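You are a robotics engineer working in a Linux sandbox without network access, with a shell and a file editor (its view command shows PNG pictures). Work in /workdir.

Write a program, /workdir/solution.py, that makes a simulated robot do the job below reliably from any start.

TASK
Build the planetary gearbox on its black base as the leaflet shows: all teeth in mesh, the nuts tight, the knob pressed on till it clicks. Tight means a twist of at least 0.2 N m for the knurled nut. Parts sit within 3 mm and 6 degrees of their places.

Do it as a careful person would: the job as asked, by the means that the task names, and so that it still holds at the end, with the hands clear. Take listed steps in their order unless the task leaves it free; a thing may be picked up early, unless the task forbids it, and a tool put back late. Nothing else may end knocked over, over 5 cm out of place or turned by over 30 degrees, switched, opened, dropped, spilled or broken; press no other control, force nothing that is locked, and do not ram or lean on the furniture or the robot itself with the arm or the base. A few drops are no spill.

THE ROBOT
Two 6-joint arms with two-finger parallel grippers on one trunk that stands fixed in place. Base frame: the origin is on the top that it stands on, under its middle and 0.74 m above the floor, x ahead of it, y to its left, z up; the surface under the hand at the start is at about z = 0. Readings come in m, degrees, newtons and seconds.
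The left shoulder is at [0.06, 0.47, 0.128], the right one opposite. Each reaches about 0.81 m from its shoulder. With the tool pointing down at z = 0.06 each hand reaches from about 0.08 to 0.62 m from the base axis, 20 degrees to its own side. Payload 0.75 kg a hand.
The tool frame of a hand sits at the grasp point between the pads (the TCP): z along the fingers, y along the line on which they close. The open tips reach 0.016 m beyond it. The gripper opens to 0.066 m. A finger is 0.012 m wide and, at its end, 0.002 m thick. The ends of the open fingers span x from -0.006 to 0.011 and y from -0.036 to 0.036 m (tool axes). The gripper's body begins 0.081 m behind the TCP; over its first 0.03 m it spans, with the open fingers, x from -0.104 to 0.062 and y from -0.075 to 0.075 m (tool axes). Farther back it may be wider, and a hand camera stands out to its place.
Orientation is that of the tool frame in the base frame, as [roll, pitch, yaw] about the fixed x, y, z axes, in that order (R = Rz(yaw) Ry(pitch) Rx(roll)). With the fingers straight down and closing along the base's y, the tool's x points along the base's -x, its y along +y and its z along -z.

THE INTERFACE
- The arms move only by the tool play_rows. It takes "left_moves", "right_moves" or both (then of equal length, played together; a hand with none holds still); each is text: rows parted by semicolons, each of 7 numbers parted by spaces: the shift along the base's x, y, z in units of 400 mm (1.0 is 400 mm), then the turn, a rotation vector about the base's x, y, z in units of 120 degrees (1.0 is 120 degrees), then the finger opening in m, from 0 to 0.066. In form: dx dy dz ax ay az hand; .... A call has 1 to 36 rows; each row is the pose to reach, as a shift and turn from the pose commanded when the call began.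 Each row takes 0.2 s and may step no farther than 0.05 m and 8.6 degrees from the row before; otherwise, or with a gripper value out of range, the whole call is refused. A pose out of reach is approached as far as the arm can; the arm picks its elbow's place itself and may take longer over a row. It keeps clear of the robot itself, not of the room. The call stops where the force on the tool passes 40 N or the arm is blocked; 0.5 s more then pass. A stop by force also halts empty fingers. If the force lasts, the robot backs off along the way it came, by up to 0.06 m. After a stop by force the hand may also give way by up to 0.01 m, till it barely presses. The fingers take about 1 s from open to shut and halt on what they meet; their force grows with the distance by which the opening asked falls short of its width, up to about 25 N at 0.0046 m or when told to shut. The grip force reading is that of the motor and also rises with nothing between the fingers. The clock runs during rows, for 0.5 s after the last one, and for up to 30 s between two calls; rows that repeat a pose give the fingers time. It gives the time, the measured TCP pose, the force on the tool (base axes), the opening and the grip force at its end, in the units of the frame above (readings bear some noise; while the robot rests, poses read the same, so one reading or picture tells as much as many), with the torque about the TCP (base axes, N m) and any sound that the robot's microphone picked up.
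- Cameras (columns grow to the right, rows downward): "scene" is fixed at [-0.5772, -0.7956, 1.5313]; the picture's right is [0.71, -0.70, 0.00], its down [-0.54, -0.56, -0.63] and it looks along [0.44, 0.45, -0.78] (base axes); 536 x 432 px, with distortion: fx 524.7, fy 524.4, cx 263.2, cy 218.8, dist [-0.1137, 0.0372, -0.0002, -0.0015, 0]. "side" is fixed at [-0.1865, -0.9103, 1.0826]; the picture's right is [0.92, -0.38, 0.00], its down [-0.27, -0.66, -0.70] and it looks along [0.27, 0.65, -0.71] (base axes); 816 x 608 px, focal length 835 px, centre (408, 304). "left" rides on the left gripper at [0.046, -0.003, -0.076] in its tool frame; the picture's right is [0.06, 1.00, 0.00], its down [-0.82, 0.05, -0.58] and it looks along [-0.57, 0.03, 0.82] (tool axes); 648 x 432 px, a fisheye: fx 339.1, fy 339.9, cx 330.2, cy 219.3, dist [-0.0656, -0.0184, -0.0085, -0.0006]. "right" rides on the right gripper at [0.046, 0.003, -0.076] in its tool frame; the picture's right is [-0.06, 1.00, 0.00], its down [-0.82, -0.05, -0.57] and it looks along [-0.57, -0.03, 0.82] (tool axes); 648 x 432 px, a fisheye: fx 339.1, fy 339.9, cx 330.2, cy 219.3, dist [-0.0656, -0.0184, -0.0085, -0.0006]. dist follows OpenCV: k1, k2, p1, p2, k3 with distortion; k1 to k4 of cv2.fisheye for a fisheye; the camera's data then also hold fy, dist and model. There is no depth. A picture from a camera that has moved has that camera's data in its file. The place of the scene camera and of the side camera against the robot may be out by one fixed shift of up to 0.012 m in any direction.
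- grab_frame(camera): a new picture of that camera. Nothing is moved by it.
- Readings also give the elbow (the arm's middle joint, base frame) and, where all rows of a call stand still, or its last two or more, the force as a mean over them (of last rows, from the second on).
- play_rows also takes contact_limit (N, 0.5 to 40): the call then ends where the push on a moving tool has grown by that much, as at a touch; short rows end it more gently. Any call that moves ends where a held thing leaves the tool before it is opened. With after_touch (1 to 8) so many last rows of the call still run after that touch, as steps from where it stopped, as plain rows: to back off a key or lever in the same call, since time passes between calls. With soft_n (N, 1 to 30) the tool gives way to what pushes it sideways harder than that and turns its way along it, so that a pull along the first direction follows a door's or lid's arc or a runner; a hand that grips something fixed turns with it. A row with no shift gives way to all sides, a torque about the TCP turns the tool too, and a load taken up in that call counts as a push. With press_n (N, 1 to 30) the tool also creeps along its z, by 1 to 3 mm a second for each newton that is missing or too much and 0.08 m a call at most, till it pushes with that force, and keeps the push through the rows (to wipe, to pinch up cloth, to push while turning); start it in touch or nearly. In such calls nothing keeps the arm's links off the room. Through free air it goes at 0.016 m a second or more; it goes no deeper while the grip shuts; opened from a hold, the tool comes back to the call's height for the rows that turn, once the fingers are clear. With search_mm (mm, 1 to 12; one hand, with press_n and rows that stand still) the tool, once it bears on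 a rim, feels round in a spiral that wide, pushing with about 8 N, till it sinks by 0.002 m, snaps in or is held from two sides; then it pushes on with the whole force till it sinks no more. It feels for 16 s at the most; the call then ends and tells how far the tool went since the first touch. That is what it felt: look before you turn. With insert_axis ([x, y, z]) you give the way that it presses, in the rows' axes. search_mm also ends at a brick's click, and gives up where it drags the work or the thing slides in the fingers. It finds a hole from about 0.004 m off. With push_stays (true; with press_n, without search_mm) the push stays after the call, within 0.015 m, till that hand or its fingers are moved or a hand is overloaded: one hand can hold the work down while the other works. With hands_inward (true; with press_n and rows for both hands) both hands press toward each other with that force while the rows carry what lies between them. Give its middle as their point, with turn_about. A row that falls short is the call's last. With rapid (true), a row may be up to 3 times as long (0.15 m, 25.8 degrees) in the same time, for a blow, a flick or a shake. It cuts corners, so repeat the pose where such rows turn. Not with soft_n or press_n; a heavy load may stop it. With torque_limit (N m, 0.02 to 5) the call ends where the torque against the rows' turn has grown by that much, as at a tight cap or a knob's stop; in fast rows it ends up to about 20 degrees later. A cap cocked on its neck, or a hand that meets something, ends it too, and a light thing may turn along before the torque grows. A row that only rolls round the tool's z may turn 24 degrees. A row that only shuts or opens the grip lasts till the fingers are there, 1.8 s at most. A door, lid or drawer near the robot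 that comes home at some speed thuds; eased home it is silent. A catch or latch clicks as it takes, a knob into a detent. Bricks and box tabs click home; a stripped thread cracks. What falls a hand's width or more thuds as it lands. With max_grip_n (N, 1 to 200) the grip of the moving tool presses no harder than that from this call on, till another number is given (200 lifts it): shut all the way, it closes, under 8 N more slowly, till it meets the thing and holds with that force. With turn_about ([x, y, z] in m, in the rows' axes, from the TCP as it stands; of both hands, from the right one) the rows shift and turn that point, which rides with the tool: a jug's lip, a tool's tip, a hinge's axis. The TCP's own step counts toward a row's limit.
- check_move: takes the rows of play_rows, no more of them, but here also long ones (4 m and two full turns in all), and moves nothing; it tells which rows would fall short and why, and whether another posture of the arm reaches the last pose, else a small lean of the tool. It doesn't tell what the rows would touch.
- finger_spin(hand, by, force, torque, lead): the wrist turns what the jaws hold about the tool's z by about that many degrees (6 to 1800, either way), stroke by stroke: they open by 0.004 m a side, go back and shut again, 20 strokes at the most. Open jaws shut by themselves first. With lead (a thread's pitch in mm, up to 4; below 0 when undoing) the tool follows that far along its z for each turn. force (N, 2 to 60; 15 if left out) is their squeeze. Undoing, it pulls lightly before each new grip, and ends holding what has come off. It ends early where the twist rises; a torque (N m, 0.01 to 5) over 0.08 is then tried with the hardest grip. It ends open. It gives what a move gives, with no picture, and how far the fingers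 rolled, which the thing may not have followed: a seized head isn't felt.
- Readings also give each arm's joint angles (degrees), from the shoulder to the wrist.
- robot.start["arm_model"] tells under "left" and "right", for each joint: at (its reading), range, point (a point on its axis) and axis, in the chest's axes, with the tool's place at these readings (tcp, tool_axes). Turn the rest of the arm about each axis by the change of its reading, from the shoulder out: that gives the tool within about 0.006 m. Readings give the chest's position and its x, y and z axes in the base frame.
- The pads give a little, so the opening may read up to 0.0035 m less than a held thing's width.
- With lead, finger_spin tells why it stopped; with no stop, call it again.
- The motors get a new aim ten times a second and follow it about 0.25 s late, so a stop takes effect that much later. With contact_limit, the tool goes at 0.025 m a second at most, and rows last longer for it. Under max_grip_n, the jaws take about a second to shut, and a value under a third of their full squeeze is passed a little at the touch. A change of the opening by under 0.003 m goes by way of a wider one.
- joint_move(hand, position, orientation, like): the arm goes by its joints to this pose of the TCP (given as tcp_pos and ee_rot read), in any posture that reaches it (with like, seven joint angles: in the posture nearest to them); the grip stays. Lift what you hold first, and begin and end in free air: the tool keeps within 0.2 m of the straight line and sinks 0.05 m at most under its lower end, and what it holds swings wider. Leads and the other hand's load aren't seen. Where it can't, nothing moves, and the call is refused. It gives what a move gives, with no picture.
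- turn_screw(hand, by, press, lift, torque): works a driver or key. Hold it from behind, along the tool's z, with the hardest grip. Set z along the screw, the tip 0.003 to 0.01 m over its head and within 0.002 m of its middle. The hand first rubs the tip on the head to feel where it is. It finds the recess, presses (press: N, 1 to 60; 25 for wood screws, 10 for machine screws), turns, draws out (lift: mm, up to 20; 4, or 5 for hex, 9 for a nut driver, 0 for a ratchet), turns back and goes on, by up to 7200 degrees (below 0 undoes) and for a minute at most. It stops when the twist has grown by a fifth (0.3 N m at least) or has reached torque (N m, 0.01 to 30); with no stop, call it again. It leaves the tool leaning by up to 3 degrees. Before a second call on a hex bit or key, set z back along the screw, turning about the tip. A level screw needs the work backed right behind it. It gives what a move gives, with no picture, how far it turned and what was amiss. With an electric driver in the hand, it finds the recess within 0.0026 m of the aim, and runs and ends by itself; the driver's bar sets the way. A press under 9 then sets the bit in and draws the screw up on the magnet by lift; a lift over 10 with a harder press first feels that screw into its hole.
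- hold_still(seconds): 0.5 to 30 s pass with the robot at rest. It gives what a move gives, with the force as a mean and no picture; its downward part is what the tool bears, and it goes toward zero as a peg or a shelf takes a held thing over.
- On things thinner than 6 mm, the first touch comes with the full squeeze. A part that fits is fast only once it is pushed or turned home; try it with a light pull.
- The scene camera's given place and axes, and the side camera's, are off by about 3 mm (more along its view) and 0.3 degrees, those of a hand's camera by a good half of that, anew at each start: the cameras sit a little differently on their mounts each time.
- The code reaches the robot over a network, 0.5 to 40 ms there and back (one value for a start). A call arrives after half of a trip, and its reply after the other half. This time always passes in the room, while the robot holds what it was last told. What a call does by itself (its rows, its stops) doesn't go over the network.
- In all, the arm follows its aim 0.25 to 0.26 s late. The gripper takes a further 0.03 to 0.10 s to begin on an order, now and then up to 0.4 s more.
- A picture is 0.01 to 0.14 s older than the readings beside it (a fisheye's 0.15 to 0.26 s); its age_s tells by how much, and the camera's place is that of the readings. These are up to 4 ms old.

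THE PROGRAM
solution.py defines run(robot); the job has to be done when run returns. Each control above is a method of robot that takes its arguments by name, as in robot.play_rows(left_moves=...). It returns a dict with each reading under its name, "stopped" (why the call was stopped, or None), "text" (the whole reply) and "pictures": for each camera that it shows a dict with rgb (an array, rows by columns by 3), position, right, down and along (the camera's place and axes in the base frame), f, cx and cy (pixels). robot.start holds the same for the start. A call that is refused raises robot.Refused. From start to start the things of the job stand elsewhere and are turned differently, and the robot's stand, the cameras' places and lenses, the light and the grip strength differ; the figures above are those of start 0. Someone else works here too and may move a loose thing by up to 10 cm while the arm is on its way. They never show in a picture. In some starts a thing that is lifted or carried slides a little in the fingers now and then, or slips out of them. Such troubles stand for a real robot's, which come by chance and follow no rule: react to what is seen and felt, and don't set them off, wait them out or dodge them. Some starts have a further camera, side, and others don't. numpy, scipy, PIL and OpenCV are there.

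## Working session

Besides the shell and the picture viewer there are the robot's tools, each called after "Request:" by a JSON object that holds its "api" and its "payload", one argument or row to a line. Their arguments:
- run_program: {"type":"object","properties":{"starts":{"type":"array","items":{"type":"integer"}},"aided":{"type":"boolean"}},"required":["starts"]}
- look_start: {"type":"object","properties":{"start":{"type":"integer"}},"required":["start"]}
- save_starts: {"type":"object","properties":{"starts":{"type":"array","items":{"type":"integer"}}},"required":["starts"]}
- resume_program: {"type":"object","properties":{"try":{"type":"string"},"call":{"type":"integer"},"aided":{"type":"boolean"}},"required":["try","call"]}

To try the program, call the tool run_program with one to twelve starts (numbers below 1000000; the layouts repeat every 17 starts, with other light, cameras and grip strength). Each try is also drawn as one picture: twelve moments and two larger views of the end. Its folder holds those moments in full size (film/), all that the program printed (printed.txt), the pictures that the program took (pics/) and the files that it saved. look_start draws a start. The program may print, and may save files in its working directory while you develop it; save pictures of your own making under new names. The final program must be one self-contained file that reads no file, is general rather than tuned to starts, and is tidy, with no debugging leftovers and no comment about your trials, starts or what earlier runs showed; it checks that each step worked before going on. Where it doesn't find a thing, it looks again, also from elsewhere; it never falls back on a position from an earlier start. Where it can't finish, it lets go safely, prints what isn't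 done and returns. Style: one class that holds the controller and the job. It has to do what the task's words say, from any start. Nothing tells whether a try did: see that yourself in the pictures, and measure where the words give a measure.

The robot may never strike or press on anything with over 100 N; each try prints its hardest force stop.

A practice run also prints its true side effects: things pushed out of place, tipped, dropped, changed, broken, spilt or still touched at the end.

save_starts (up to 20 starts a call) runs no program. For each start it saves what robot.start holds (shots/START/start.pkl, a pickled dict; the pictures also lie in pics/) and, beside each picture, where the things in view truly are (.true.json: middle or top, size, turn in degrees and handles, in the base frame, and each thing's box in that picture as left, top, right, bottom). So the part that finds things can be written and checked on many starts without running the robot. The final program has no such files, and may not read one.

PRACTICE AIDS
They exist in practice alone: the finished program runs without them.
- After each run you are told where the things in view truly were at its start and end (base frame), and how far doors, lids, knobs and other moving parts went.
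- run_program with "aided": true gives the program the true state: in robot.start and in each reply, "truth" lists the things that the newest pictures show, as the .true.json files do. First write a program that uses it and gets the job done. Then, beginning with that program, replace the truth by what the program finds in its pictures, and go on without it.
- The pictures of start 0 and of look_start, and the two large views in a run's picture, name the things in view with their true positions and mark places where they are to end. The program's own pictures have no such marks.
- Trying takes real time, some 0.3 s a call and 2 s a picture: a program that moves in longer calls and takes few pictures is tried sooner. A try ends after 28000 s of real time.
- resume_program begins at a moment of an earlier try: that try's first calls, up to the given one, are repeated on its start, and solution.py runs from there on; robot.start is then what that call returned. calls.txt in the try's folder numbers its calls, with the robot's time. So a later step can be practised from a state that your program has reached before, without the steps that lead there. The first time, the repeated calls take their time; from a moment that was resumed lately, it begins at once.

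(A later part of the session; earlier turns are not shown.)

```bash
cd /workdir && cat src/1_geometry.py src/2_models.py && cat build.sh && cat dev/hooks.py
```

```text
"""Builds the two-stage planetary gearbox with two arms and their hand cameras.

Parts are found by colour and measured by fitting edge models to the pictures. The arms'
readings are corrected against the gearbox base, and each part is aimed at its seat from a
picture that shows both. Lengths are in metres, but the part drawings are in millimetres.
"""
from itertools import product
from types import SimpleNamespace as Bag

import cv2
import numpy as np
from numpy import degrees as deg, pi, radians as rad
from numpy.linalg import norm
from scipy.ndimage import median_filter
from scipy.optimize import least_squares
from scipy.spatial.transform import Rotation

MM = 1e-3


# ---------------------------------------------------------------- poses

def rot_y(angle):
    c, s = np.cos(angle), np.sin(angle)
    return np.array([[c, 0, s], [0, 1, 0], [-s, 0, c]])


def rot_z(angle):
    c, s = np.cos(angle), np.sin(angle)
    return np.array([[c, -s, 0], [s, c, 0], [0, 0, 1]])


def rot_exp(vector):
    return cv2.Rodrigues(np.asarray(vector, float))[0]


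def rot_log(matrix):
    return Rotation.from_matrix(matrix).as_rotvec()


def pose(rotation=np.eye(3), position=(0, 0, 0)):
    result = np.eye(4)
    result[:3, :3], result[:3, 3] = rotation, position
    return result


def upright(x=0.0, y=0.0, z=0.0, yaw=0.0):
    return pose(rot_z(yaw), (x, y, z))


def inverse(frame):
    return pose(frame[:3, :3].T, -frame[:3, :3].T @ frame[:3, 3])


def carry(frame, points):
    return np.asarray(points) @ frame[:3, :3].T + frame[:3, 3]


def raised(frame, height):
    return upright(z=height) @ frame


def yaw_of(frame):
    return np.arctan2(frame[1, 0] - frame[0, 1], frame[0, 0] + frame[1, 1])


def tilt_of(frame):
    return np.arccos(np.clip(frame[2, 2], -1, 1))


def twist(start, end):
    """Shift and rotation vector from one pose to another."""
    return np.r_[end[:3, 3] - start[:3, 3], rot_log(end[:3, :3] @ start[:3, :3].T)]


def nearest(frames, frame):
    return min(frames, key=lambda other: norm((other - frame)[:3] * [0.01, 0.01, 0.01, 1]))


def wrap(angle, period=2 * pi):
    return (angle + period / 2) % period - period / 2


def unit(angle):
    return np.stack([np.cos(angle), np.sin(angle)], -1)


def tool_pose(position, heading, lean=0.0):
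    """Fingers down, the camera facing the heading, the tips leaning that way by lean."""
    return pose(rot_z(heading) @ rot_y(pi - lean), position)


# ---------------------------------------------------------------- the robot's build

SHOULDERS = {"left": np.array([0.06, 0.47, 0.128]), "right": np.array([0.06, -0.47, 0.128])}
UPPER_ARM, FOREARM, WRIST = np.array([0.06, 0, 0.3]), 0.3, 0.1997
JOINT_LOW, JOINT_HIGH = rad([-170, -70, 24, -100, 14, -165]), rad([170, 66, 170, 100, 120, 165])
STICTION = rad([0.10, 0.95, 0.22, 0.12, 0.14, 0.12])  # how far each joint trails its aim
OPEN = 0.066
TIP = np.array([3.7, 0, 15.3]) * MM  # middle of the fingertips in the tool frame
NUT_TIP = np.array([2.2, 0, 15.3]) * MM  # a nut is held nearer the axis that the hand rolls about
FINGER_EDGES = np.array([[(18.43, 24.2, -35), (8.58, 1.73, 15.29)],
                         [(-1.11, 0, 15.37), (-24.96, 6.62, -50)],
                         [(8.58, 0, 15.3), (-1.11, 0, 15.37)]]) * MM
FINGER_OUTLINE = np.array([(8.58, 0, 15.3), (8.58, 1.73, 15.29), (18.43, 24.2, -35),
                           (28.5, 25, -46.7), (29, 60, -47), (0, 60, -80), (-29.4, 7.8, -62),
                           (-1.11, 0, 15.37)]) * MM


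def forward(shoulder, q):
    turn = rot_z(q[0]) @ rot_y(q[1])
    elbow = shoulder + turn @ UPPER_ARM
    turn = turn @ rot_y(q[2])
    wrist = elbow + FOREARM * turn[:, 2]
    turn = turn @ rot_z(q[3]) @ rot_y(q[4]) @ rot_z(q[5])
    return pose(turn, wrist + WRIST * turn[:, 2])


def backward(shoulder, tool):
    """Joint angles for a tool pose; a pose out of reach gives a stretched elbow."""
    wrist = tool[:3, 3] - WRIST * tool[:3, 2] - shoulder
    upper, kink = norm(UPPER_ARM), np.arctan2(UPPER_ARM[0], UPPER_ARM[2])
    span = min(norm(wrist), upper + FOREARM - 1e-9)
    waist = np.arctan2(wrist[1], wrist[0])
    lift = np.arctan2(norm(wrist[:2]), wrist[2]) - kink
    lift -= np.arccos((upper ** 2 + span ** 2 - FOREARM ** 2) / (2 * upper * span))
    elbow = pi + kink - np.arccos((upper ** 2 + FOREARM ** 2 - span ** 2) / (2 * upper * FOREARM))
    m = (rot_z(waist) @ rot_y(lift + elbow)).T @ tool[:3, :3]
    return np.array([waist, lift, elbow, np.arctan2(m[1, 2], m[0, 2]), tilt_of(m),
                     np.arctan2(m[2, 1], -m[2, 0])])


def jacobian(shoulder, q):
    here = forward(shoulder, q)
    return np.array([twist(here, forward(shoulder, q + 1e-5 * e)) for e in np.eye(6)]).T / 1e-5


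def joint_margin(q):
    return min((q - JOINT_LOW).min(), (JOINT_HIGH - q).min())


def both_fingers(points, opening):
    return [(points + [0, opening / 2, 0]) * [1, side, 1] for side in (1, -1)]


def hand_points(opening):
    """Points on the outside of the hand, in the tool frame."""
    tip = [(8.6, 0, 15.3), (8.6, 2, 15.3), (-1.1, 0, 15.3), (-1.1, 2, 15.3)]
    knee = [(18.5, 5, -35), (18.5, 24.5, -35), (-19.5, 5, -35), (-19.5, 24.5, -35)]
    root = list(product((-27, 0, 27), (6, 27), (-47, -65)))
    finger = np.vstack([np.linspace(tip, knee, 8).reshape(-1, 3), root]) * MM
    rail = product((-32, 0, 32), np.linspace(-75, 75, 9), (-81, -110))
    camera = product((38, 50, 62), (-18, 0, 18), (-70, -105))
    bracket = product((-55, -80, -108), (-24, 0, 24), (-86, -135))
    return np.vstack(both_fingers(finger, opening) + [np.array([*rail, *camera, *bracket]) * MM])


# ---------------------------------------------------------------- the parts' drawings (mm)

def circle(radius, count=40, at=(0, 0)):
    return unit(np.arange(count) * 2 * pi / count) * radius / np.cos(pi / count) + at


def arc(radius, first, last, count, at=(0, 0)):
    return unit(np.linspace(first, last, count)) * radius + at


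def between(a, b, count):
    return np.linspace(a, b, count + 1)[1:-1]


def around(piece, count):
    return np.vstack([np.asarray(piece) @ rot_z(2 * pi * k / count)[:2, :2].T
                      for k in range(count)])


def spider(reach, radius, notch, count):
    """Three arms with round ends."""
    corner = unit(pi / 3) * notch
    away = corner - [reach, 0]
    angle = np.arctan2(away[1], away[0]) - np.arccos(radius / norm(away))
    end = arc(radius, -angle, angle, 11, (reach, 0))
    return around(np.vstack([[corner * [1, -1]], between(corner * [1, -1], end[0], count), end,
                             between(end[-1], corner, count)]), 3)


def lugged_circle(radius, reach, lug):
    angle = np.arcsin(lug / radius)
    end, wall = arc(lug, -pi / 2, pi / 2, 11, (reach, 0)), arc(radius, angle, 2 * pi / 3 - angle, 34)
    return around(np.vstack([between(wall[0] * [1, -1], end[0], 2), end,
                             between(end[-1], wall[0], 2), wall]), 3)


def wall(heights, loops, trust=1.0):
    """A side surface through level loops, from foot to top; trust weighs its edges in a fit."""
    return Bag(corners=np.array([np.c_[loop, np.full(len(loop), z)]
                                 for z, loop in zip(heights, loops)]), trust=trust)


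def plate(foot, top, outline, trust=1.0):
    return wall((foot, top), (outline, outline), trust)


def drum(foot, top, radius, bevels=(0, 0), at=(0, 0), trust=1.0):
    profile = sorted({(foot, radius - bevels[0]), (foot + abs(bevels[0]), radius),
                      (top - abs(bevels[1]), radius), (top, radius - bevels[1])})
    return wall([z for z, _ in profile],
                [circle(r, 16 + int(1.4 * radius), at) for _, r in profile], trust)


def bore(foot, top, radius, bevel=0, at=(0, 0), trust=1.0):
    return Bag(corners=drum(foot, top, radius, (-bevel, -bevel), at).corners[:, ::-1], trust=trust)


def teeth(foot, top, flank, count, trust=1.0, roof=1.35):
    """A piece for each tooth; flank lists radii and half widths, and both ends are roofed."""
    outline = np.vstack([np.array(flank) * [1, -1], flank[::-1]])
    loops = np.array([outline * [1, width] for width in (0.15, 1, 1, 0.15)])
    return [[wall((foot, foot + roof, top - roof, top), loops @ rot_z(yaw)[:2, :2].T, trust)]
            for yaw in np.arange(count) * 2 * pi / count]


def edge_samples(side):
    """Rows of point, span and the normals of the two faces, along the convex edges of a wall."""
    here, after = side.corners, np.roll(side.corners, -1, 1)
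    faces = np.cross(after[:-1] - here[1:], after[1:] - here[:-1])
    faces /= norm(faces, axis=2)[..., None]
    up = 0 * faces[:1] + [0, 0, 1]
    rows = [*np.dstack([(here + after) / 2, after - here, np.r_[faces, up], np.r_[-up, faces]])]
    for low, high, face in zip(here, here[1:], faces):
        count = max(1, int((high - low)[0, 2] / 3 + 0.77))
        rows += [np.c_[low + (high - low) * (k + 0.5) / count, (high - low) / count,
                       np.roll(face, 1, 0), face] for k in range(count)]
    rows = np.vstack(rows)
    rows[:, 3:6] *= side.trust
    return rows[(np.cross(rows[:, 6:9], rows[:, 9:]) * rows[:, 3:6]).sum(1) > 1e-4]


def solid(*pieces, cell=0.25):
    """Edge samples and height maps of a set of pieces, each an outer wall and those of its holes."""
    corners = np.vstack([piece[0].corners.reshape(-1, 3) for piece in pieces])
    radius = norm(corners[:, :2], axis=1).max()
    half = int(radius / cell) + 3
    low = np.full((2 * half + 1,) * 2, 9, "f4")
    high = -low
    for outer, *holes in pieces:
        for loop in np.vstack(np.linspace(outer.corners[:-1], outer.corners[1:], 3)):
            loops = [loop] + [hole.corners[1] for hole in holes]
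            loops = [np.round((each[:, :2] / cell + half) * 16).astype("i4") for each in loops]
            inside = np.nonzero(cv2.fillPoly(np.zeros(low.shape, "u1"), loops, 1, shift=4) > 0)
            low[inside] = np.minimum(low[inside], loop[0, 2] * MM)
            high[inside] = np.maximum(high[inside], loop[0, 2] * MM)
    rows = np.vstack([edge_samples(side) for piece in pieces for side in piece])
    length = norm(rows[:, 3:6], axis=1)
    return Bag(point=rows[:, :3] * MM, tangent=rows[:, 3:6] / length[:, None], length=length * MM,
               normal=rows[:, 6:9], other_normal=rows[:, 9:], radius=radius * MM,
               height=corners[:, 2].max() * MM, low=low, high=high, half=half, cell=cell * MM)


STUDS, PINS = around([(65, 0)], 3), around([(30, 0)], 3)
TOOTH = [(11.5, 2.03), (14.5, 2.02), (17, 0.75)]
RING_TOOTH = [(43.15, 1.05), (45.5, 1.85), (48.3, 3.8)]

SHAPES = {
    "base": solid(
        [plate(0, 5.8, around(np.linspace([74.7, -74.7], [74.7, 74.7], 31)[:-1], 4), 0.8)],
        [drum(5.8, 16, 40, trust=0)],
        [drum(16, 30, 74.85), bore(16, 30, 16.47)],
        *[[drum(5.8, 8.8, 4.8, at=at, trust=0.7)] for at in around([(66, 66)], 4)],
        *[[drum(30, 99.9, 3.75, (0, 1.5), at)] for at in STUDS], cell=0.4),
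    "bush": solid(
        [drum(0, 14, 16.1, (1, 0)), bore(0, 16, 10.25, 0.4)],
        [drum(14, 16, 20), bore(14, 16, 10.6, trust=0)]),
    "output carrier": solid(
        [drum(0, 14.6, 9.9, (1, 0))],
        [plate(14.6, 19.5, spider(30, 7.85, 12.9, 8))],
        *[[drum(19.5, 34.8, 3.8, (0, 0.8), at)] for at in PINS]),
    "middle carrier": solid(
        [drum(0, 19, 11.7, trust=0.5)], *teeth(0, 19, TOOTH, 12),
        [plate(19, 23, spider(30, 7.85, 12.9, 8))],
        *[[drum(23, 38.3, 3.8, (0, 0.8), at)] for at in PINS]),
    "ring": solid(
        [plate(0, 24, lugged_circle(56.03, 65, 9.4)), bore(0, 24, 48.3),
         *[bore(0, 24, 4.45, at=at) for at in STUDS]],
        *teeth(0, 24, RING_TOOTH, 36, trust=0.4)),
    "planet": solid(
        [drum(0, 16, 11.7), bore(0, 16, 4.13, 0.4)], *teeth(0, 16, TOOTH, 12)),
    "sun": solid(
        [drum(0, 16, 11.7)], *teeth(0, 16, TOOTH, 12),
        [drum(16, 40, 5.72)], [drum(40, 51, 4.29, (0, 0.5))]),
    "cover": solid(
        [plate(0, 6, spider(65, 11, 12.75, 16)), bore(0, 6, 6.3),
         *[bore(0, 6, 4.43, at=at) for at in STUDS]],
        [drum(6, 18, 15.9), bore(6, 18, 6.3)]),
    "nut": solid(
        [drum(0, 15, 7.9, trust=0.4), bore(0, 15, 5, trust=0)],
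        [drum(6, 15.2, 12.9, trust=0.3), bore(0, 16, 4.05)],
        [wall((14, 15.2), (circle(6, 34), circle(12.9, 34)), 0.7), bore(14, 15, 5, trust=0)]),
    "knob": solid(
        [drum(0, 15.8, 11.3)], [drum(15.8, 27, 21.3, (0.5, 0.5))]),
}


# period: the turn (degrees) after which a part looks the same; hue: its range against the
# table's colour, None for white and steel; patch: the outer and inner radius (mm) that it fills.
LOOKS = {
    "ring": Bag(period=120, hue=(-170, -115), patch=(57, 42)),
    "output carrier": Bag(period=120, hue=(85, 145), patch=(20, 0)),
    "middle carrier": Bag(period=120, hue=(21, 44), patch=(20, 0)),
    "bush": Bag(period=0, hue=(27, 52), patch=(20, 0)),
    "sun": Bag(period=30, hue=(42, 68), patch=(16, 0)),
    "knob": Bag(period=0, hue=(-20, 20), patch=(22, 0)),
    "cover": Bag(period=120, hue=None, patch=(14, 0)),
    "planet": Bag(period=30, hue=None, patch=(14, 0)),
    "nut": Bag(period=0, hue=None, patch=(14, 0)),
}


def turns_of(kind, step):
    """Turns about the part's axis, step degrees apart, that cover all its looks."""
    return [upright(yaw=yaw) for yaw in rad(np.arange(0, LOOKS[kind].period or 1, step))]


# How each part is pinched: the fingertips' middle (radius, angles round the axis and height; the
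# fingers close along that radius), the width between them and their room on the way in (mm).
GRIPS = {
    "bush": Bag(radius=0, angles=[0], height=10.5, width=40, room=24),
    "output carrier": Bag(radius=11.6, angles=[0], height=15.5, width=52.5, room=13.5),
    "middle carrier": Bag(radius=11.6, angles=[0], height=19, width=52.5, room=13.5),
    "ring": Bag(radius=49.5, angles=range(25, 100, 10), height=15, width=13.3, room=18),
    "planet": Bag(radius=0, angles=[15], height=10, width=33, room=18),
    "sun": Bag(radius=0, angles=[0], height=29, width=11.5, room=22),
    "cover": Bag(radius=0, angles=range(0, 120, 15), height=10.5, width=31.8, room=18),
    "nut": Bag(radius=0, angles=[0], height=5.5, width=26, room=18),
    "knob": Bag(radius=0, angles=[0], height=19.5, width=41, room=21),
}


def grip_pose(kind, angle, side, lean):
    """The tool's pose in the frame of a part that it grips."""
    grip = GRIPS[kind]
    tips = np.r_[unit(angle) * grip.radius, grip.height] * MM
    point = NUT_TIP if kind == "nut" else TIP
    return tool_pose(tips, angle + side * pi / 2, lean) @ pose(position=-point)


def alike(kind, frame):
    """The poses in which a part is no different from the part at this pose."""
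    return [frame @ upright(yaw=yaw) for yaw in rad(np.arange(0, 360, LOOKS[kind].period or 15))]


#!/bin/bash
# ./build.sh [dev [extra.py]]
cd /workdir; cat src/[0-9]_*.py > solution.py
if [ "$1" = dev ]; then cat dev/hooks.py $2 >> solution.py; fi
python -c "import ast;ast.parse(open('/workdir/solution.py').read())"; date


# ---- dev hooks
import time as _time, traceback as _tb, pickle as _pk, os as _os, copy as _copy
cv2.setNumThreads(1)
np.set_printoptions(suppress=True, linewidth=200, formatter={'float_kind': lambda x: '%.1f' % x})
_LOG = open('dev.txt', 'w', buffering=1); _os.makedirs('v', exist_ok=True)
_CUR = Bag(n=0, fits=[], depth=0, view=None, best={})
def _log(*a): print(' ' * _CUR.depth, *a, file=_LOG)
def _p(T): return f'{T[:3,3]*1e3}r{deg(rot_log(T[:3,:3]))}'
def _tw(a, b): t = twist(a, b); return f'{t[:3]*1e3}r{deg(t[3:])}'
_refine0 = refine
def refine(view, bodies, frame, *a, **k):
    f = _refine0(view, bodies, frame, *a, **k); kind = bodies[0][0]
    if view is _CUR.view and f.quality > _CUR.best.get(kind, (0, 0, -1))[2]: _CUR.best[kind] = (kind, f.pose @ bodies[0][1], f.quality, f.support)
    return f
def _q(kind):
    b = _CUR.best.pop(kind, None)
    if b is None: return 'q-'
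    _CUR.fits.append(b[:3]); _pk.dump(_CUR.fits, open(f'v/{_CUR.n:03d}f.pkl', 'wb'))
    return f'#{_CUR.n} q{b[2]:.2f}/{b[3]:.0f}'
class _Robot:
    def __init__(s, robot): s.r = robot; s.start = robot.start; s.Refused = robot.Refused; s.calls = 0
    def __getattr__(s, name):
        def f(**k):
            r = getattr(s.r, name)(**k); s.calls += 1
            x = [l for l in r['text'].split('\n') if l.strip() and not l.startswith(('t:', 'left_', 'right_', 'chest', 'left joints', 'right joints')) and 'stops so far' not in l]
            if name not in ('grab_frame', 'hold_still') and (x or r['stopped']) or 'heard' in r['text']: _log('!!', name, r.get('t'), ' | '.join(x).replace('; the commanded pose is now the measured one', '').replace(', approached as far as the arm can', '').replace(' (the readings are from after the stop)', ''))
            return r
        return f
class Dev(GearboxBuilder):
    ctx = ''; goal = None
    def play(s, arm, aims, **o):
        r = super().play(arm, aims, **o)
        if s.ctx in ('lower',) and arm.held: _log('.', (carry(s.tool(arm), arm.held.pose[:3, 3]) - carry(s.goal, arm.held.pose[:3, 3])) * 1e3, 'p', s.push(arm) * 1e3, 'F', np.array(s.reading[arm.name + '_force']))
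        return r
    def lower(s, arm, goal, *a, **k):
        s.goal = goal; return super().lower(arm, goal, *a, **k)
    def look(s, arm):
        shot = s.snap(arm); v = s.view_of(shot); _CUR.n += 1; _CUR.fits = []; _CUR.view = v; _CUR.best = {}
        pic = {**shot.picture, 'rgb': cv2.imencode('.png', shot.picture['rgb'])[1]}
        _pk.dump(dict(picture=pic, tool=v.tool, mount=arm.mount, opening=shot.opening, hand=arm.name, base=s.base, arm=arm, built=s.built, rotor=s.rotor, loose=s.loose, held=arm.held, truth=s.reading.get('truth')), open(f'v/{_CUR.n:03d}.pkl', 'wb'))
        s.check_grip(arm); return v
    def dump(s):
        _pk.dump({k: v for k, v in vars(s).items() if k not in ('robot', 'reading')}, open(f'v/state{s.robot.calls:04d}.pkl', 'wb'))
def _wrap(name, after=lambda s, r, *a, **k: r, quiet=False, before=None):
    f = getattr(Dev, name, None)
    if f is None: return
    def g(s, *a, **k):
        if not quiet: _log(f'{name} t={s.reading["t"]:.0f} c={s.robot.calls}', *[x if isinstance(x, str) else getattr(x, 'name', getattr(x, 'kind', '')) for x in a if isinstance(x, (str, Bag))])
        was = before(s, *a, **k) if before else None
        _CUR.depth += not quiet; c = s.robot.calls; old = s.ctx; s.ctx = name
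        try: r = f(s, *a, **k)
        except (InterruptedError, RuntimeError) as e:
            if not hasattr(e, 'told'): _log('!!INT', name, s.reading['t'], e)
            e.told = 1; raise
        finally: _CUR.depth -= not quiet; s.ctx = old
        s.was = was; x = after(s, r, *a, **k)
        if x is not None: _log(f'={name}' + (f'[{s.robot.calls-c}]' if s.robot.calls > c else ''), x)
        return r
    setattr(Dev, name, g)
_wrap('get_bearings', lambda s, r: (_p(s.base), [str(deg(a.error)) for a in s.arms], ' '.join(sorted(p.kind[:2] for p in s.loose))))
_wrap('plan', lambda s, r, *a, **k: r and f'{r.arm.name} cost {r.cost:.0f} from {r.part.pose[:2,3]*1e3} lean {deg(np.arctan2(r.grip[2,0],-r.grip[2,2]))*-1:.0f} q {deg(backward(r.arm.shoulder, r.tool)).astype(int)}', True)
_wrap('settle', lambda s, r, arm, goal, ac, h, point=TIP, *a, **k: _tw(goal @ pose(position=point), s.tool(arm) @ pose(position=point)) if ac < 1.1 else None, True)
_wrap('sight_loose', lambda s, r, view, part, *a: f'{_q(part.kind)} {_tw(s.was, part.pose)} z{part.pose[2,3]*1e3:.1f}', True, lambda s, view, part, *a: part.pose.copy())
_wrap('sight_held', lambda s, r, arm, view: f'{_q(arm.held.kind)} {_p(inverse(PINCH)@arm.held.pose@inverse(s.was)@PINCH)} gap {s.gap(arm)*1e3:.1f}', True, lambda s, arm, view: arm.held.pose.copy())
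_wrap('sight_stack', lambda s, r, arm, view: f'{_q("base")} {_tw(s.was, arm.base)}' + (f' part {_p(inverse(arm.base)@view.tool@arm.held.pose)[:-1].split("r")[0]} tilt {deg(tilt_of(inverse(arm.base)@view.tool@arm.held.pose)):.1f}' if arm.held else ''), True, lambda s, arm, view: arm.base.copy())
_wrap('sight_rotor', lambda s, r, arm, view: f'{_q(s.rotor[0].kind)} {_p(s.rotor[0].pose)}', True)
_wrap('lower', lambda s, r, *a, **k: None)
_wrap('inspect', lambda s, r, arm, part, *a: f'{_q(part.kind)} {r if np.ndim(r) < 2 else _p(r)}')
_wrap('fingers', lambda s, r, arm, o: f'{o*1e3:.1f} -> {s.gap(arm)*1e3:.1f} {s.reading[arm.name+"_grasp_force"]}N' if o < s.gap(arm) - .002 else None, True)
_wrap('pick'); _wrap('insert', lambda s, r, *a, **k: r is not None)
_wrap('fit_part', lambda *a, **k: None, False, lambda s, *a, **k: s.dump())
_wrap('put_back'); _wrap('carry_over', lambda s, r, arm, *a: deg(s.joints(arm)).astype(int), True); _wrap('hunt', lambda s, r, *a: ' '.join(sorted(p.kind[:2] for p in s.loose)) if s.robot.calls > s.was else None, True, lambda s, *a: s.robot.calls)
_wrap('look_for', lambda s, r, *a: ' '.join(sorted(p.kind[:2] for p in s.loose)), True)
def _main(d): d.work()
def run(robot):
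    d = Dev(_Robot(robot)); t0 = _time.time()
    try: _main(d)
    except Exception: _log(_tb.format_exc()); print(_tb.format_exc()[-150:])
    finally: print('built', len(d.built), 'real %.0f cpu %.0f' % (_time.time() - t0, _time.process_time()))
def _truth(s, name, z=.03): return [(x['centre'], x['yaw'], x['tilt']) for x in s.reading.get('truth') or [] if name in x['name'] and x['centre'][2] > z]
_wrap('roll', lambda s, r, arm, o, a, *x, **k: f'{deg(a):.0f} {r} {s.tool(arm)[:3,3]*1e3} ax{deg(s.tool(arm)[:2,2])} q5 {deg(s.joints(arm)[5]):.1f} gap {s.gap(arm)*1e3:.1f} T{s.reading[arm.name+"_wrist_torque"]} F{s.reading[arm.name+"_force"]} {_truth(s,"nut")}', True)
_wrap('screw'); _wrap('press')
def _resume(d, path):
    vars(d).update(_pk.loads(path))
```

```bash
cd /workdir && sed -n 305,395p src/6_class.py; cat src/5_clearance.py
```

```text
                       others)
        if found.quality > 0.3:
            part.pose = upright(*found.pose[:3, 3], yaw_of(found.pose))
        return found.quality > 0.3

    def sight_held(self, arm, view):
        """Measures how the part sits in the fingers, in which it may have slid or pivoted."""
        held = arm.held
        body, pinch = [(held.kind, inverse(PINCH) @ held.pose)], view.tool @ PINCH
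        found = search(view, body, [pinch], 10, HELD_SPREAD)
        most = 12 if found.quality > 0.45 else 54
        slid = search(view, body, [pinch @ pose(rot_y(rad(angle)))
                                   for angle in range(-most, most + 1, 6)], 30, SLID_SPREAD, tries=3)
        for _ in range(2):
            slid = refine(view, body, slid.pose, SLID_SPREAD)
        if slid.quality > found.quality + 0.03:
            found = slid
        if found.quality > 0.25:
            held.pose = inverse(view.tool) @ found.pose @ body[0][1]

    def sight_stack(self, arm, view):
        """Measures the base's pose as this arm sees it, and how far the gears have turned."""
        fixed = [part for part in self.built if part.kind in ("bush", "ring", "cover")]
        found = search(view, alone("base") + [(part.kind, part.pose) for part in fixed],
                       [arm.base, self.base], 16, STACK_SPREAD, self.screens(arm, view, fixed)[1:])
        if found.quality > 0.25:
            arm.base = found.pose
        if self.rotor:
            self.sight_rotor(arm, view)

    def screens(self, arm, view, but):
        """What may hide these parts of the gearbox: the base, its other parts and a held one."""
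        screens = [("base", arm.base)] + [(part.kind, arm.base @ part.pose) for part in self.built
                                          if all(part is not other for other in but)]
        return screens + ([(arm.held.kind, view.tool @ arm.held.pose)] if arm.held else [])

    def sight_rotor(self, arm, view):
        """Follows the topmost carrier and its gears, which turn at a touch."""
        screens = self.screens(arm, view, self.rotor)
        hub = upright(*self.rotor[0].pose[:3, 3])

        def rolled(angle):
            spin = {"planet": -3 * angle, "sun": 3 * angle}
            return [(part.kind, inverse(hub) @ part.pose @ upright(yaw=spin.get(part.kind, 0)))
                    for part in self.rotor]

        def best(angles):
            slid = [(slide(view, rolled(angle), frame, 2, screens)[0], angle, frame) for angle in angles
                    for frame in [arm.base @ upright(z=hub[2, 3], yaw=angle)]]
            return max((refine(view, rolled(angle), frame, ROTOR_SPREAD, screens)
                        for _, angle, frame in sorted(slid, key=lambda entry: -entry[0])[:2]),
                       key=lambda fit: fit.quality)

        found = best(rad(np.arange(-6, 7, 2)))
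        if found.quality < 0.35:
            found = best(rad(np.arange(-60, 61, 2)))
        if found.quality > 0.3 and found.support > 60:
            moved = inverse(arm.base) @ found.pose
            for part, (_, at) in zip(self.rotor, rolled(yaw_of(moved))):
                part.pose = upright(*moved[:2, 3], hub[2, 3], yaw_of(moved)) @ at

    # ------------------------------------------------------------ planning

    def stance_cost(self, arm, tool, rise, points, maps):
        """The cost of working at a tool pose and of rising straight up from it."""
        cost = max(posture_cost(backward(arm.shoulder, raised(tool, z)) - arm.error)
                   for z in (0, rise))
        return cost if cost > BLOCKED else cost + crowding(maps, carry(tool, points))

    def best_seat(self, arm, step, seats, grip, maps):
        """The cost of the seat that is easiest to serve with this grip, and that seat."""
        points, costs = hand_points((GRIPS[step.kind].width + 4) * MM), []
        tips = points[:, 2] > -0.01
        gearbox = self.bodies()[:1 + len(self.built)]
        for seat in seats:
            tool = raised(self.base @ seat @ grip, step.rest)
            cost = self.stance_cost(arm, tool, self.headroom() - seat[2, 3], points[~tips], maps)
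            costs.append(cost + (cost < BLOCKED and tip_crowding(gearbox, carry(tool, points[tips]))))
        return min(costs), seats[np.argmin(costs)]

    def plan(self, step, parts, failed):
        """The easiest way to bring one of the parts to a seat, unlike the ways that failed."""
        spec = GRIPS[step.kind]
        maps = obstacle_maps(self.room.heights, self.bodies())
        options = []
        for arm, angle, side, lean in product(self.arms, spec.angles,
                                              (1, -1) if LOOKS[step.kind].period == 120 else (1,),
                                              (0, 8, -8, 16, -16, 24, -24, 32)):
            grip = grip_pose(step.kind, rad(angle), side, rad(lean))
            cost, _ = self.best_seat(arm, step, step.seats(), grip, maps)
            options.append(Bag(arm=arm, grip=grip, cost=cost + 0.45 * abs(lean) + 0.1 * lean))
# ---------------------------------------------------------------- keeping clear of things

MARGINS = ((0, 400), (1, 60), (2, 20), (4, 6), (8, 2))  # cells of room, and the cost of less
BLOCKED = 300


def obstacle_maps(heights, bodies):
    """Height maps of the room and the bodies in it, grown by each of the margins."""
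    heights = heights.copy()
    for kind, frame in bodies:
        shape = SHAPES[kind]
        rows, columns = 3 * np.array(np.nonzero(shape.high[::3, ::3] > 0))
        flat = (np.c_[columns, rows] - shape.half) * shape.cell
        for share in 0, 0.5, 1:
            z = share * shape.high[rows, columns] + (1 - share) * shape.low[rows, columns]
            points = carry(frame, np.c_[flat, z])
            x, y = np.clip(cells_of(points).round(), 0, np.array(heights.T.shape) - 1).astype(int).T
            np.maximum.at(heights, (y, x), points[:, 2].astype("f4"))
    return [cv2.dilate(heights, cv2.getStructuringElement(cv2.MORPH_ELLIPSE, (2 * cells + 1,) * 2))
            + 0.6 * cells * CELL for cells, _ in MARGINS]


def crowding(maps, points):
    """The cost of points being near obstacles; over BLOCKED where they are in one."""
    cells, z = cells_of(points), points[:, 2]
    cost = 400 * (z.min() < MM)
    for heights, (_, price) in zip(maps[::-1], MARGINS[::-1]):
        if not (z < lookup(heights, cells)).any():
            break
        cost += price
    return cost


def tip_crowding(bodies, points):
    """The cost of fingertips being within a few millimetres of the bodies."""
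    reach = np.vstack([circle(radius * MM, 8) for radius in (1, 2.5, 4)])
    probes = (points[:, None] + np.c_[reach, np.zeros(len(reach))]).reshape(-1, 3)
    return 0.6 * sum(under_top(kind, frame, probes).sum() for kind, frame in bodies
                     if frame[2, 3] + SHAPES[kind].height > points[:, 2].min())


def posture_cost(q):
    """The cost of a posture for fine work; over BLOCKED where the arm cannot take it."""
    margin = deg(joint_margin(q))
    stretch = max(0, 48 - deg(q[2]))
    flanks = np.array([(0, 42, -26), (0, -42, -26), (0, 28, -112), (0, -28, -112)]) * MM
    off_shoulder = min(norm(carry(forward(0, q), flanks)[:, :2], axis=1) / MM - [133, 133, 148, 148])
    return (1000 * (margin < 0) + 2 * max(0, 10 - margin) + 0.03 * stretch ** 2
            + 0.4 * max(0, 14 - off_shoulder) ** 2 + 1.5 * abs(q[5]) + 2 * abs(q[3]))
```

```bash
cd /workdir && cat src/3_vision.py src/4_survey.py; cat dev/x_roll.py; ls dev
```

```text
# ---------------------------------------------------------------- fitting drawings to pictures

def fisheye_radius(lens, angle):
    return angle * np.polyval([*lens.dist[::-1], 1], angle ** 2)


def project(lens, points):
    """Pixels of points given in the camera's frame."""
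    across = np.hypot(points[..., 0], points[..., 1]) + 1e-12
    angle = np.arctan2(across, points[..., 2])
    radius = fisheye_radius(lens, np.minimum(angle, 1.2)) + np.maximum(angle - 1.2, 0)
    return points[..., :2] * (radius / across)[..., None] * lens.focal + lens.centre


def pixels_of(view, points):
    return project(view.lens, carry(inverse(view.eye), points))


def point_at(view, pixel, height):
    """Where the ray of a pixel meets a level plane."""
    flat = (np.asarray(pixel, float) - view.lens.centre) / view.lens.focal + 1e-12
    angles = np.linspace(0, 1.3, 600)
    angle = np.interp(norm(flat), fisheye_radius(view.lens, angles), angles)
    ray = view.eye[:3, :3] @ np.r_[flat / norm(flat) * np.sin(angle), np.cos(angle)]
    return view.eye[:3, 3] + ray * (height - view.eye[2, 3]) / min(ray[2], -0.05)


def camera_pose(picture):
    left, _, right = np.linalg.svd(np.array([picture[k] for k in ("right", "down", "along")]).T)
    return pose(left @ right, picture["position"])


def make_view(picture, tool, mount, opening):
    """A hand camera's picture; clear holds each pixel's distance from the fingers and the rim."""
    lens = Bag(focal=np.array([picture["f"], picture["fy"]]), dist=list(picture["dist"])[:4],
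               centre=np.array([picture["cx"], picture["cy"]]))
    free = np.zeros(picture["rgb"].shape[:2], "u1")
    cv2.circle(free, tuple(lens.centre.astype(int)), int(0.95 * lens.focal[0]), 1, -1)
    for outline in both_fingers(FINGER_OUTLINE, opening):
        outline = np.linspace(outline, np.roll(outline, -1, 0), 10, axis=1).reshape(-1, 3)
        cv2.fillPoly(free, [project(lens, carry(inverse(mount), outline)).round().astype("i4")], 0)
    free[[0, -1]] = free[:, [0, -1]] = 0
    return Bag(image=cv2.GaussianBlur(picture["rgb"].astype("f4"), (0, 0), 0.7), lens=lens,
               clear=cv2.distanceTransform(free, cv2.DIST_L2, 3), tool=tool, eye=tool @ mount,
               edge_maps=None)


def lookup(image, pixels):
    column, row = np.moveaxis(np.round(pixels).astype(int), -1, 0)
    return image[np.clip(row, 0, image.shape[0] - 1), np.clip(column, 0, image.shape[1] - 1)]


def hidden_by(shape, points, eye):
    """Which of the points the solid hides from the eye; all in the solid's frame."""
    ray = eye - points
    ray /= norm(ray, axis=1)[:, None]
    a = (ray[:, :2] ** 2).sum(1) + 1e-12
    b = (ray[:, :2] * points[:, :2]).sum(1)
    root = np.sqrt(np.maximum(b * b - a * ((points[:, :2] ** 2).sum(1) - shape.radius ** 2), 0))
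    slab = (np.array([[0], [shape.height]]) - points[:, 2]) / (ray[:, 2] + 1e-12)
    enter = np.maximum(np.maximum((-b - root) / a, slab.min(0)), 0)
    leave = np.minimum((-b + root) / a, slab.max(0))
    crossing = leave > enter + 1e-5
    steps = np.linspace(0.03, 0.995, 36) ** 1.5
    way = enter[crossing, None] + (leave - enter)[crossing, None] * steps
    probe = (points[crossing, None] + way[..., None] * ray[crossing, None]).astype("f4")
    index = (probe[..., :2] / shape.cell + (shape.half + 0.5)).astype("i4")
    index = index[..., 1] * len(shape.low) + index[..., 0]
    hidden = np.zeros(len(points), bool)
    hidden[crossing] = ((probe[..., 2] > shape.low.ravel()[index])
                        & (probe[..., 2] < shape.high.ravel()[index])).any(1)
    return hidden


def edges_in_view(view, bodies, frame, others=(), margin=6):
    """The edges that the view shows of bodies, a list of (kind, pose in the frame).

    others, with poses in the robot's base frame, only hide.
    """
    screens = [(SHAPES[kind], inverse(frame @ at)) for kind, at in bodies]
    screens += [(SHAPES[kind], inverse(at)) for kind, at in others]
    rows = []
    for kind, at in bodies:
        shape = SHAPES[kind]
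        sight = carry(inverse(frame @ at), view.eye[:3, 3]) - shape.point
        a, b = shape.normal, shape.other_normal
        facing, other_facing = (sight * a).sum(1) > 0, (sight * b).sum(1) > 0
        sharp = (a * b).sum(1) < 0.1
        keep = np.nonzero((facing != other_facing) | (facing & sharp))[0]
        proud = shape.point[keep] + 0.3 * MM * (a[keep] + b[keep]) * [1, 1, 0] + [0, 0, 0.2 * MM]
        proud = carry(frame @ at, proud)
        shown = lookup(view.clear, pixels_of(view, proud)) > margin
        for screen, into in screens:
            keep, proud = keep[shown], proud[shown]
            shown = ~hidden_by(screen, carry(into, proud), carry(into, view.eye[:3, 3]))
        keep = keep[shown]
        rows.append(np.c_[carry(at, shape.point[keep]), shape.tangent[keep] @ at[:3, :3].T,
                          shape.length[keep]])
    rows = np.vstack(rows)
    return Bag(point=rows[:, :3], tangent=rows[:, 3:6], length=rows[:, 6])


def draw_edges(view, edges, frame):
    """Pixel, normal in the picture and weight (length in pixels) of each edge sample."""
    pixels = pixels_of(view, carry(frame, edges.point))
    along = (pixels_of(view, carry(frame, edges.point + 1e-5 * edges.tangent)) - pixels) / 1e-5
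    scale = norm(along, axis=1) + 1e-9
    return pixels, along[:, ::-1] * [1, -1] / scale[:, None], np.minimum(scale * edges.length, 8)


def nearest_edges(view, pixels, normals, reach):
    """Distance along each normal to the likeliest edge in the picture, and that edge's strength."""
    offsets = np.arange(-reach - 1.5, reach + 1.6, 0.5)
    lines = pixels[:, None] + offsets[:, None] * normals[:, None]
    aside = (normals[:, ::-1] * [1, -1])[:, None]
    profile = sum(cv2.remap(view.image, (lines + k * aside).astype("f4"), None, cv2.INTER_CUBIC,
                            borderMode=cv2.BORDER_REPLICATE) for k in (-1, 0, 1)) / 3
    step = norm(profile[:, 2:] - profile[:, :-2], axis=2) * 100 / (profile[:, 1:-1].mean(2) + 40)
    before, here, after, offsets = step[:, :-2], step[:, 1:-1], step[:, 2:], offsets[2:-2]
    strength = np.where((here >= before) & (here > after), here ** 2 / (here ** 2 + 64), 0)
    merit = strength * here ** 0.25 * np.exp(-0.5 * (offsets / (0.6 * reach)) ** 2)
    best = np.arange(len(pixels)), merit.argmax(1)
    bend = np.minimum(before[best] - 2 * here[best] + after[best], -1e-6)
    fraction = np.clip(0.25 * (before[best] - after[best]) / bend, -0.5, 0.5)
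    return offsets[best[1]] + fraction, strength[best]


def pull_onto_edges(view, edges, frame, prior, spread, reaches):
    """Gauss-Newton steps of a frame toward the picture's edges.

    spread says how far it may stray from the prior: mm along and degrees about its own axes.
    """
    if len(edges.point) < 8:
        return Bag(pose=frame, quality=0.0, support=0.0)
    stiffness = 1 / np.r_[np.array(spread[:3]) * MM, rad(spread[3:])] ** 2
    for reach in reaches:
        pixels, normals, length = draw_edges(view, edges, frame)
        miss, strength = nearest_edges(view, pixels, normals, reach)
        weight = 1.4 * length * strength / (1 + (miss / max(0.35, reach / 4)) ** 2)
        nudged = pixels_of(view, carry(frame, edges.point[:, None] + 1e-6 * np.eye(3)))
        slope = ((nudged - pixels[:, None]) * normals[:, None]).sum(2) / 1e-6
        slope = np.c_[slope, np.cross(edges.point, slope)]
        step = np.linalg.solve(
            slope.T @ (slope * weight[:, None]) + np.diag(stiffness),
            slope.T @ (weight * miss) + stiffness * twist(np.eye(4), inverse(frame) @ prior))
        frame = frame @ pose(rot_exp(step[3:]), step[:3])
    support = (length * strength * np.exp(-0.5 * (miss / 0.7) ** 2)).sum()
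    return Bag(pose=frame, quality=support / (length.sum() + 20), support=support)


def refine(view, bodies, frame, spread, others=(), prior=None):
    prior = frame if prior is None else prior
    for reaches in (8, 6, 5, 4), (3, 3, 2, 2):
        edges = edges_in_view(view, bodies, frame, others)
        found = pull_onto_edges(view, edges, frame, prior, spread, reaches)
        frame = found.pose
    return found


MAP_BORDER = 64


def edge_maps(view):
    """How clearly an edge runs through each pixel, for twelve directions."""
    if view.edge_maps is None:
        scale = (12.5 / (view.image.mean(2) + 40))[..., None]
        gx, gy = cv2.Sobel(view.image, -1, 1, 0) * scale, cv2.Sobel(view.image, -1, 0, 1) * scale
        xx, xy, yy = (gx * gx).sum(2), (gx * gy).sum(2), (gy * gy).sum(2)
        maps = []
        for c, s in unit(np.arange(12) * pi / 12).astype("f4"):
            energy = c * c * xx + 2 * c * s * xy + s * s * yy
            clarity = energy / (energy + 100) * np.square(np.square(energy / (xx + yy + 1e-3)))
            clarity[view.clear < 4] = 0.1
            clarity = np.pad(cv2.GaussianBlur(clarity, (0, 0), 0.9), MAP_BORDER, constant_values=0.1)
            maps.append((255 * clarity).astype("u1"))
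        view.edge_maps = maps
    return view.edge_maps


def slide(view, bodies, frame, reach, others):
    """Score and level shift of the frame that best lay its edges on the picture's."""
    edges = edges_in_view(view, bodies, frame, others)
    if len(edges.point) < 8:
        return 0.0, frame
    few = slice(None, None, max(1, len(edges.point) // 200))
    pixels, normals, length = (column[few] for column in draw_edges(view, edges, frame))
    directions = np.round(np.arctan2(normals[:, 1], normals[:, 0]) * 12 / pi).astype(int) % 12
    reach = min(reach, MAP_BORDER)
    maps, size = edge_maps(view), 2 * reach + 1
    total = np.zeros((size, size), "f4")
    corners = np.round(pixels).astype(int) + MAP_BORDER - reach
    for (x, y), direction, weight in zip(corners, directions, length.astype("f4")):
        total += weight * maps[direction][y:y + size, x:x + size]
    y, x = np.unravel_index(total.argmax(), total.shape)
    middle = carry(frame, edges.point.mean(0))
    moved = point_at(view, pixels_of(view, middle) + [x - reach, y - reach], middle[2])
    return total[y, x] / (length.sum() + 20), pose(position=moved - middle) @ frame


def search(view, bodies, guesses, reach, spread, others=(), tries=2):
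    """The best fit within reach pixels of any of the guessed frames."""
    slid = sorted((slide(view, bodies, guess, reach, others) for guess in guesses),
                  key=lambda entry: -entry[0])
    return max((refine(view, bodies, frame, spread, others) for _, frame in slid[:tries]),
               key=lambda found: found.quality)


def alone(kind):
    return [(kind, np.eye(4))]


def fit_mount(picture, mount, opening):
    """The camera's pose on the hand, from where the picture shows the fingers."""
    view = make_view(picture, np.eye(4), mount, opening)
    rows = []
    for (a, b), count in zip(np.vstack(both_fingers(FINGER_EDGES, opening)), (30, 30, 5) * 2):
        span = norm(b - a)
        rows += [np.r_[a + (b - a) * t, (b - a) / span, span / count]
                 for t in np.linspace(0.1, 0.9, count)]
    rows = np.array(rows)
    edges = Bag(point=carry(inverse(mount), rows[:, :3]), tangent=rows[:, 3:6] @ mount[:3, :3],
                length=rows[:, 6])
    fits = [pull_onto_edges(view, edges, mount @ pose(position=shift * MM), mount,
                            (2, 2, 3, 0.1, 0.1, 0.1), (14, 12, 10, 8, 6, 4, 3, 2, 2))
            for shift in np.vstack([np.zeros(3), 2 * np.eye(3), -2 * np.eye(3)])]
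    found = max(fits, key=lambda fit: fit.quality)
    return Bag(pose=inverse(found.pose @ inverse(mount)) @ mount, quality=found.quality)


# ---------------------------------------------------------------- finding things on the table

CELL = 2.5 * MM
GRID = np.stack(np.meshgrid(np.arange(-0.3, 0.9, CELL), np.arange(-0.75, 0.75, CELL), [0.008]),
                -1)[:, :, 0].astype("f4")
GRID_X, GRID_Y = GRID[..., 0], GRID[..., 1]


def cells_of(points):
    return (points[..., :2] - GRID[0, 0, :2]) / CELL


def disc_on_grid(centre, radius):
    return np.hypot(GRID_X - centre[0], GRID_Y - centre[1]) < radius


def from_above(view):
    """Log brightness and two colour axes on the grid, against the table's; NaN where unseen."""
    pixels = pixels_of(view, GRID).astype("f4")
    seen = (lookup(view.clear, pixels) > 5) & disc_on_grid(view.eye[:2, 3], 1.8 * view.eye[2, 3])
    colour = np.log(cv2.remap(view.image, pixels, None, cv2.INTER_LINEAR) + 12)
    middle = seen & (abs(GRID_X - 0.23) < 0.2) & (abs(GRID_Y) < 0.5)
    colour -= np.median(colour[middle if middle.sum() > 1500 else seen], axis=0)
    colour[~seen] = np.nan
    return (colour @ [[1 / 3, 1, 0], [1 / 3, -0.5, 0.866], [1 / 3, -0.5, -0.866]]).astype("f2")


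def table_map(views):
    """The table from above: how the median of the views differs from the bare table."""
    layers = np.sort([from_above(view) for view in views], axis=0)
    count = np.isfinite(layers).sum(0)
    colour = np.nan_to_num(np.take_along_axis(layers, count[None] // 2, 0)[0].astype("f4"))
    light, a, b = np.moveaxis(colour, 2, 0)
    return Bag(seen=count[..., 0] > 0, light=light, hue=deg(np.arctan2(b, a)),
               vivid=np.hypot(a, b), warm=a + 0.577 * b)


def peaks(mask, radius, least, hollow=0.0):
    """Places where the mask fills most of a disc or annulus, the fullest first."""
    steps = np.arange(-int(radius / CELL), int(radius / CELL) + 1) * CELL
    away = np.hypot(*np.meshgrid(steps, steps))
    kernel = ((away <= radius) & (away >= hollow)).astype("f4")
    fill = cv2.GaussianBlur(cv2.filter2D(mask.astype("f4"), -1, kernel / kernel.sum()), (0, 0), 2)
    top = (fill > least) & (fill >= cv2.dilate(fill, np.ones(kernel.shape, "u1")))
    places = []
    for place in GRID[top][np.argsort(-fill[top])][:200, :2]:
        if all(norm(place - other) > radius for other in places):
            places.append(place)
    return places


def find_base(view):
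    """The base in a view whose pose may still be some degrees out."""
    top = table_map([view])
    dark = top.seen & (top.light < -0.55) & (top.vivid < 0.45)
    fits = [Bag(quality=0.0, support=0.0)]
    for place in peaks(dark, 0.075, 0.5)[:3]:
        if min(norm(place - shoulder[:2]) for shoulder in SHOULDERS.values()) < 0.17:
            continue
        guesses = [upright(*point_at(view, pixels_of(view, [*place, 0.008]), z + 0.02)[:2], z, yaw)
                   for yaw in rad(np.arange(0, 360, 6)) for z in (-0.015, 0, 0.015)]
        found = search(view, alone("base"), guesses, 30, (30, 30, 30, 5, 5, 10), tries=6)
        fits += [refine(view, alone("base"), found.pose @ upright(yaw=k * pi / 2),
                        (30, 30, 30, 5, 5, 10)) for k in range(4)]
    return max(fits, key=lambda found: found.support)


def fit_arm_errors(sightings):
    """The base's pose, and for each arm its joints' zero errors and a shift, from sightings.

    A sighting is (hand, joint angles as read, the base's pose in the tool frame).
    """
    usual = np.r_[rad([0.3, 0.3, 0.3, 3, 3, 3]), [0.01] * 3]

    def unpack(x):
        return upright(x[0], x[1], 0, x[2]), dict(zip(SHOULDERS, x[3:].reshape(2, 9)))

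    def misfit(x):
        base, errors = unpack(x)
        rows = [error / usual for error in errors.values()]
        for hand, q, seen in sightings:
            tool = forward(SHOULDERS[hand] + errors[hand][6:], q + errors[hand][:6])
            rows.append(twist(base, tool @ seen) / np.r_[[MM] * 3, rad([0.25] * 3)])
        return np.concatenate(rows)

    first = forward(SHOULDERS[sightings[0][0]], sightings[0][1]) @ sightings[0][2]
    guess = np.r_[first[:2, 3], yaw_of(first), np.zeros(18)]
    return unpack(least_squares(misfit, guess, loss="soft_l1", f_scale=2).x)


def measure_room(top, base):
    """The table's open area and the heights of what stands round it, from a map of all of it."""
    bare = cv2.morphologyEx((top.seen & (top.warm < 0.08)).astype("u1"), cv2.MORPH_OPEN,
                            np.ones((7, 7)))
    _, labels, sizes, _ = cv2.connectedComponentsWithStats(bare)
    bare = labels == 1 + sizes[1:, cv2.CC_STAT_AREA].argmax()
    rows = bare.sum(1) * CELL > 0.1
    ys = GRID_Y[rows, 0]
    far, near = np.where(bare, GRID_X, -9)[rows].max(1), np.where(bare, GRID_X, 9)[rows].min(1)
    foot, wall = np.percentile(far, [20, 70])
    sides = ys[median_filter(far, 61) < (foot + wall) / 2 + CELL][[0, -1]]
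    leaflet = (GRID_X > foot) & (GRID_Y > sides[0]) & (GRID_Y < sides[1])
    free = (GRID_X > np.percentile(near, 30)) & (GRID_X < wall) & rows[:, None] & ~leaflet
    free &= (abs(carry(inverse(base), GRID)[..., :2]).max(2) > 0.078) & ~disc_on_grid((0, 0), 0.056)
    heights = np.where(leaflet, np.minimum(1.8 * (GRID_X - foot), 0.27), -1).astype("f4")
    heights[disc_on_grid((0, 0), 0.05)] = 0.09
    heights[(GRID_X > wall) | ((GRID_X < 0.015) & (abs(GRID_Y) < 0.035))] = 2
    for shoulder in SHOULDERS.values():
        free &= ~disc_on_grid(shoulder, 0.112)
        heights[disc_on_grid(shoulder, 0.108)] = 0.02
        heights[disc_on_grid(shoulder, 0.065)] = 0.2
    return Bag(free=free, heights=heights)


def colour_mask(top, kind):
    hue = LOOKS[kind].hue
    if hue:
        return (top.vivid > 0.3) & (top.hue > hue[0]) & (top.hue < hue[1])
    coloured = cv2.dilate((top.vivid > 0.4).astype("u1"), np.ones((3, 3))) > 0
    return ~coloured & (top.warm + 0.25 * np.maximum(top.light - 0.1, 0) > 0.07)


def under_top(kind, frame, points):
    """Which of the points lie under the top of a part."""
    shape, points = SHAPES[kind], carry(inverse(frame), points)
    return points[:, 2] < lookup(shape.high, points[:, :2] / shape.cell + shape.half)


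def overlap(a, b):
    """Whether two things, each with a kind and a pose, claim the same room."""
    small, large = sorted((a, b), key=lambda thing: SHAPES[thing.kind].radius)
    probes = carry(small.pose, np.c_[circle(8 * MM, 8), np.zeros(8)])
    return (norm(a.pose[:2, 3] - b.pose[:2, 3]) < 0.022
            or under_top(large.kind, large.pose, probes).any())


def spot_parts(views, top, room):
    """The parts that stand upright on the table in these views, whose map is top."""
    found = []
    for kind, look in LOOKS.items():
        outer, inner = np.array(look.patch) * MM
        for place in peaks(room.free & colour_mask(top, kind), outer, 0.35, inner)[:30]:
            place = np.r_[place, 0.008]
            showing = [view for view in views
                       if lookup(view.clear, pixels_of(view, place))
                       > 0.6 * outer * view.lens.focal[0] / norm(view.eye[:3, 3] - place)]
            fits = []
            for view in sorted(showing, key=lambda view: norm(view.eye[:3, 3] - place))[:2]:
                foot = point_at(view, pixels_of(view, place), 0.4 * SHAPES[kind].height)
                guesses = [upright(*foot[:2]) @ turn for turn in turns_of(kind, 6)]
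                fits.append(search(view, alone(kind), guesses, int(6 / view.eye[2, 3]),
                                   (30, 30, 0.2, 0.1, 0.1, 10)))
            if fits:
                best = max(fits, key=lambda fit: fit.quality)
                found.append(Bag(kind=kind, pose=best.pose, quality=best.quality))
    parts = []
    for part in sorted(found, key=lambda part: -part.quality + 0.05 * (part.kind == "nut")):
        least = 0.3 if part.kind == "nut" else 0.38
        if part.quality > least and not any(overlap(part, other) for other in parts):
            parts.append(part)
    return parts


def _main(d):
    rng = np.random.default_rng(1)
    for arm in d.arms: d.take_over(arm); d.go_to_outlook(arm, PARKED)
    h = rad(62); T = tool_pose(np.r_[arm.shoulder[:2] + .54 * unit(h), .125], h)
    d.swing(arm, raised(T, .05))
    for k in range(60): d.glide(arm, raised(T, .03) @ pose(rot_exp(rng.normal(0, .02, 3) * [1, 1, 10]), rng.normal(0, .003, 3)), .3)
    d.settle(arm, T, 1.5, 2.5); d.play(arm, [d.joints(arm)])
    def jm():
        C = forward(SHOULDERS[arm.name], arm.command); q = d.joints(arm)
        d.reading = d.robot.joint_move(hand=arm.name, position=list(C[:3, 3]), orientation=list(Rotation.from_matrix(C[:3, :3]).as_euler('xyz', degrees=True)))
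        print('jm', deg(d.joints(arm) - q), 'cmd-q', deg(arm.command - d.joints(arm)), d.reading['right_force'], d.reading['t'])
    def rolls():
        z = []
        for a in -150, 300, -300, 300, -300, 150: d.roll(arm, .04, rad(a)); z.append(d.tool(arm)[2, 3] * 1e3)
        print('z', np.array(z), 'cmd-q', deg(arm.command - d.joints(arm)), 'aim-q', deg(arm.aim - d.joints(arm)), d.reading['right_force'], d.reading['t'])
    print(d.tool(arm)[2, 3] * 1e3, deg(arm.command - d.joints(arm)))
    rolls(); d.forget_lead(arm); jm(); rolls()
    for k in range(3):
        d.glide(arm, raised(T, .01), .3); d.settle(arm, T, 1.5, 2.5); d.play(arm, [d.joints(arm)]); print(d.tool(arm)[2, 3] * 1e3); rolls()
brief.sh
bundle.py
bundle2.py
crop.py
dims.py
e2.py
e3.py
e4.py
e5.py
e6.py
e7.py
e8.py
explib.py
hooks.py
kin.py
lens.py
lib.py
mont.py
show.py
t_plan.py
t_spot.py
util.py
vis.py
x_nut.py
x_reach.py
x_roll.py
```

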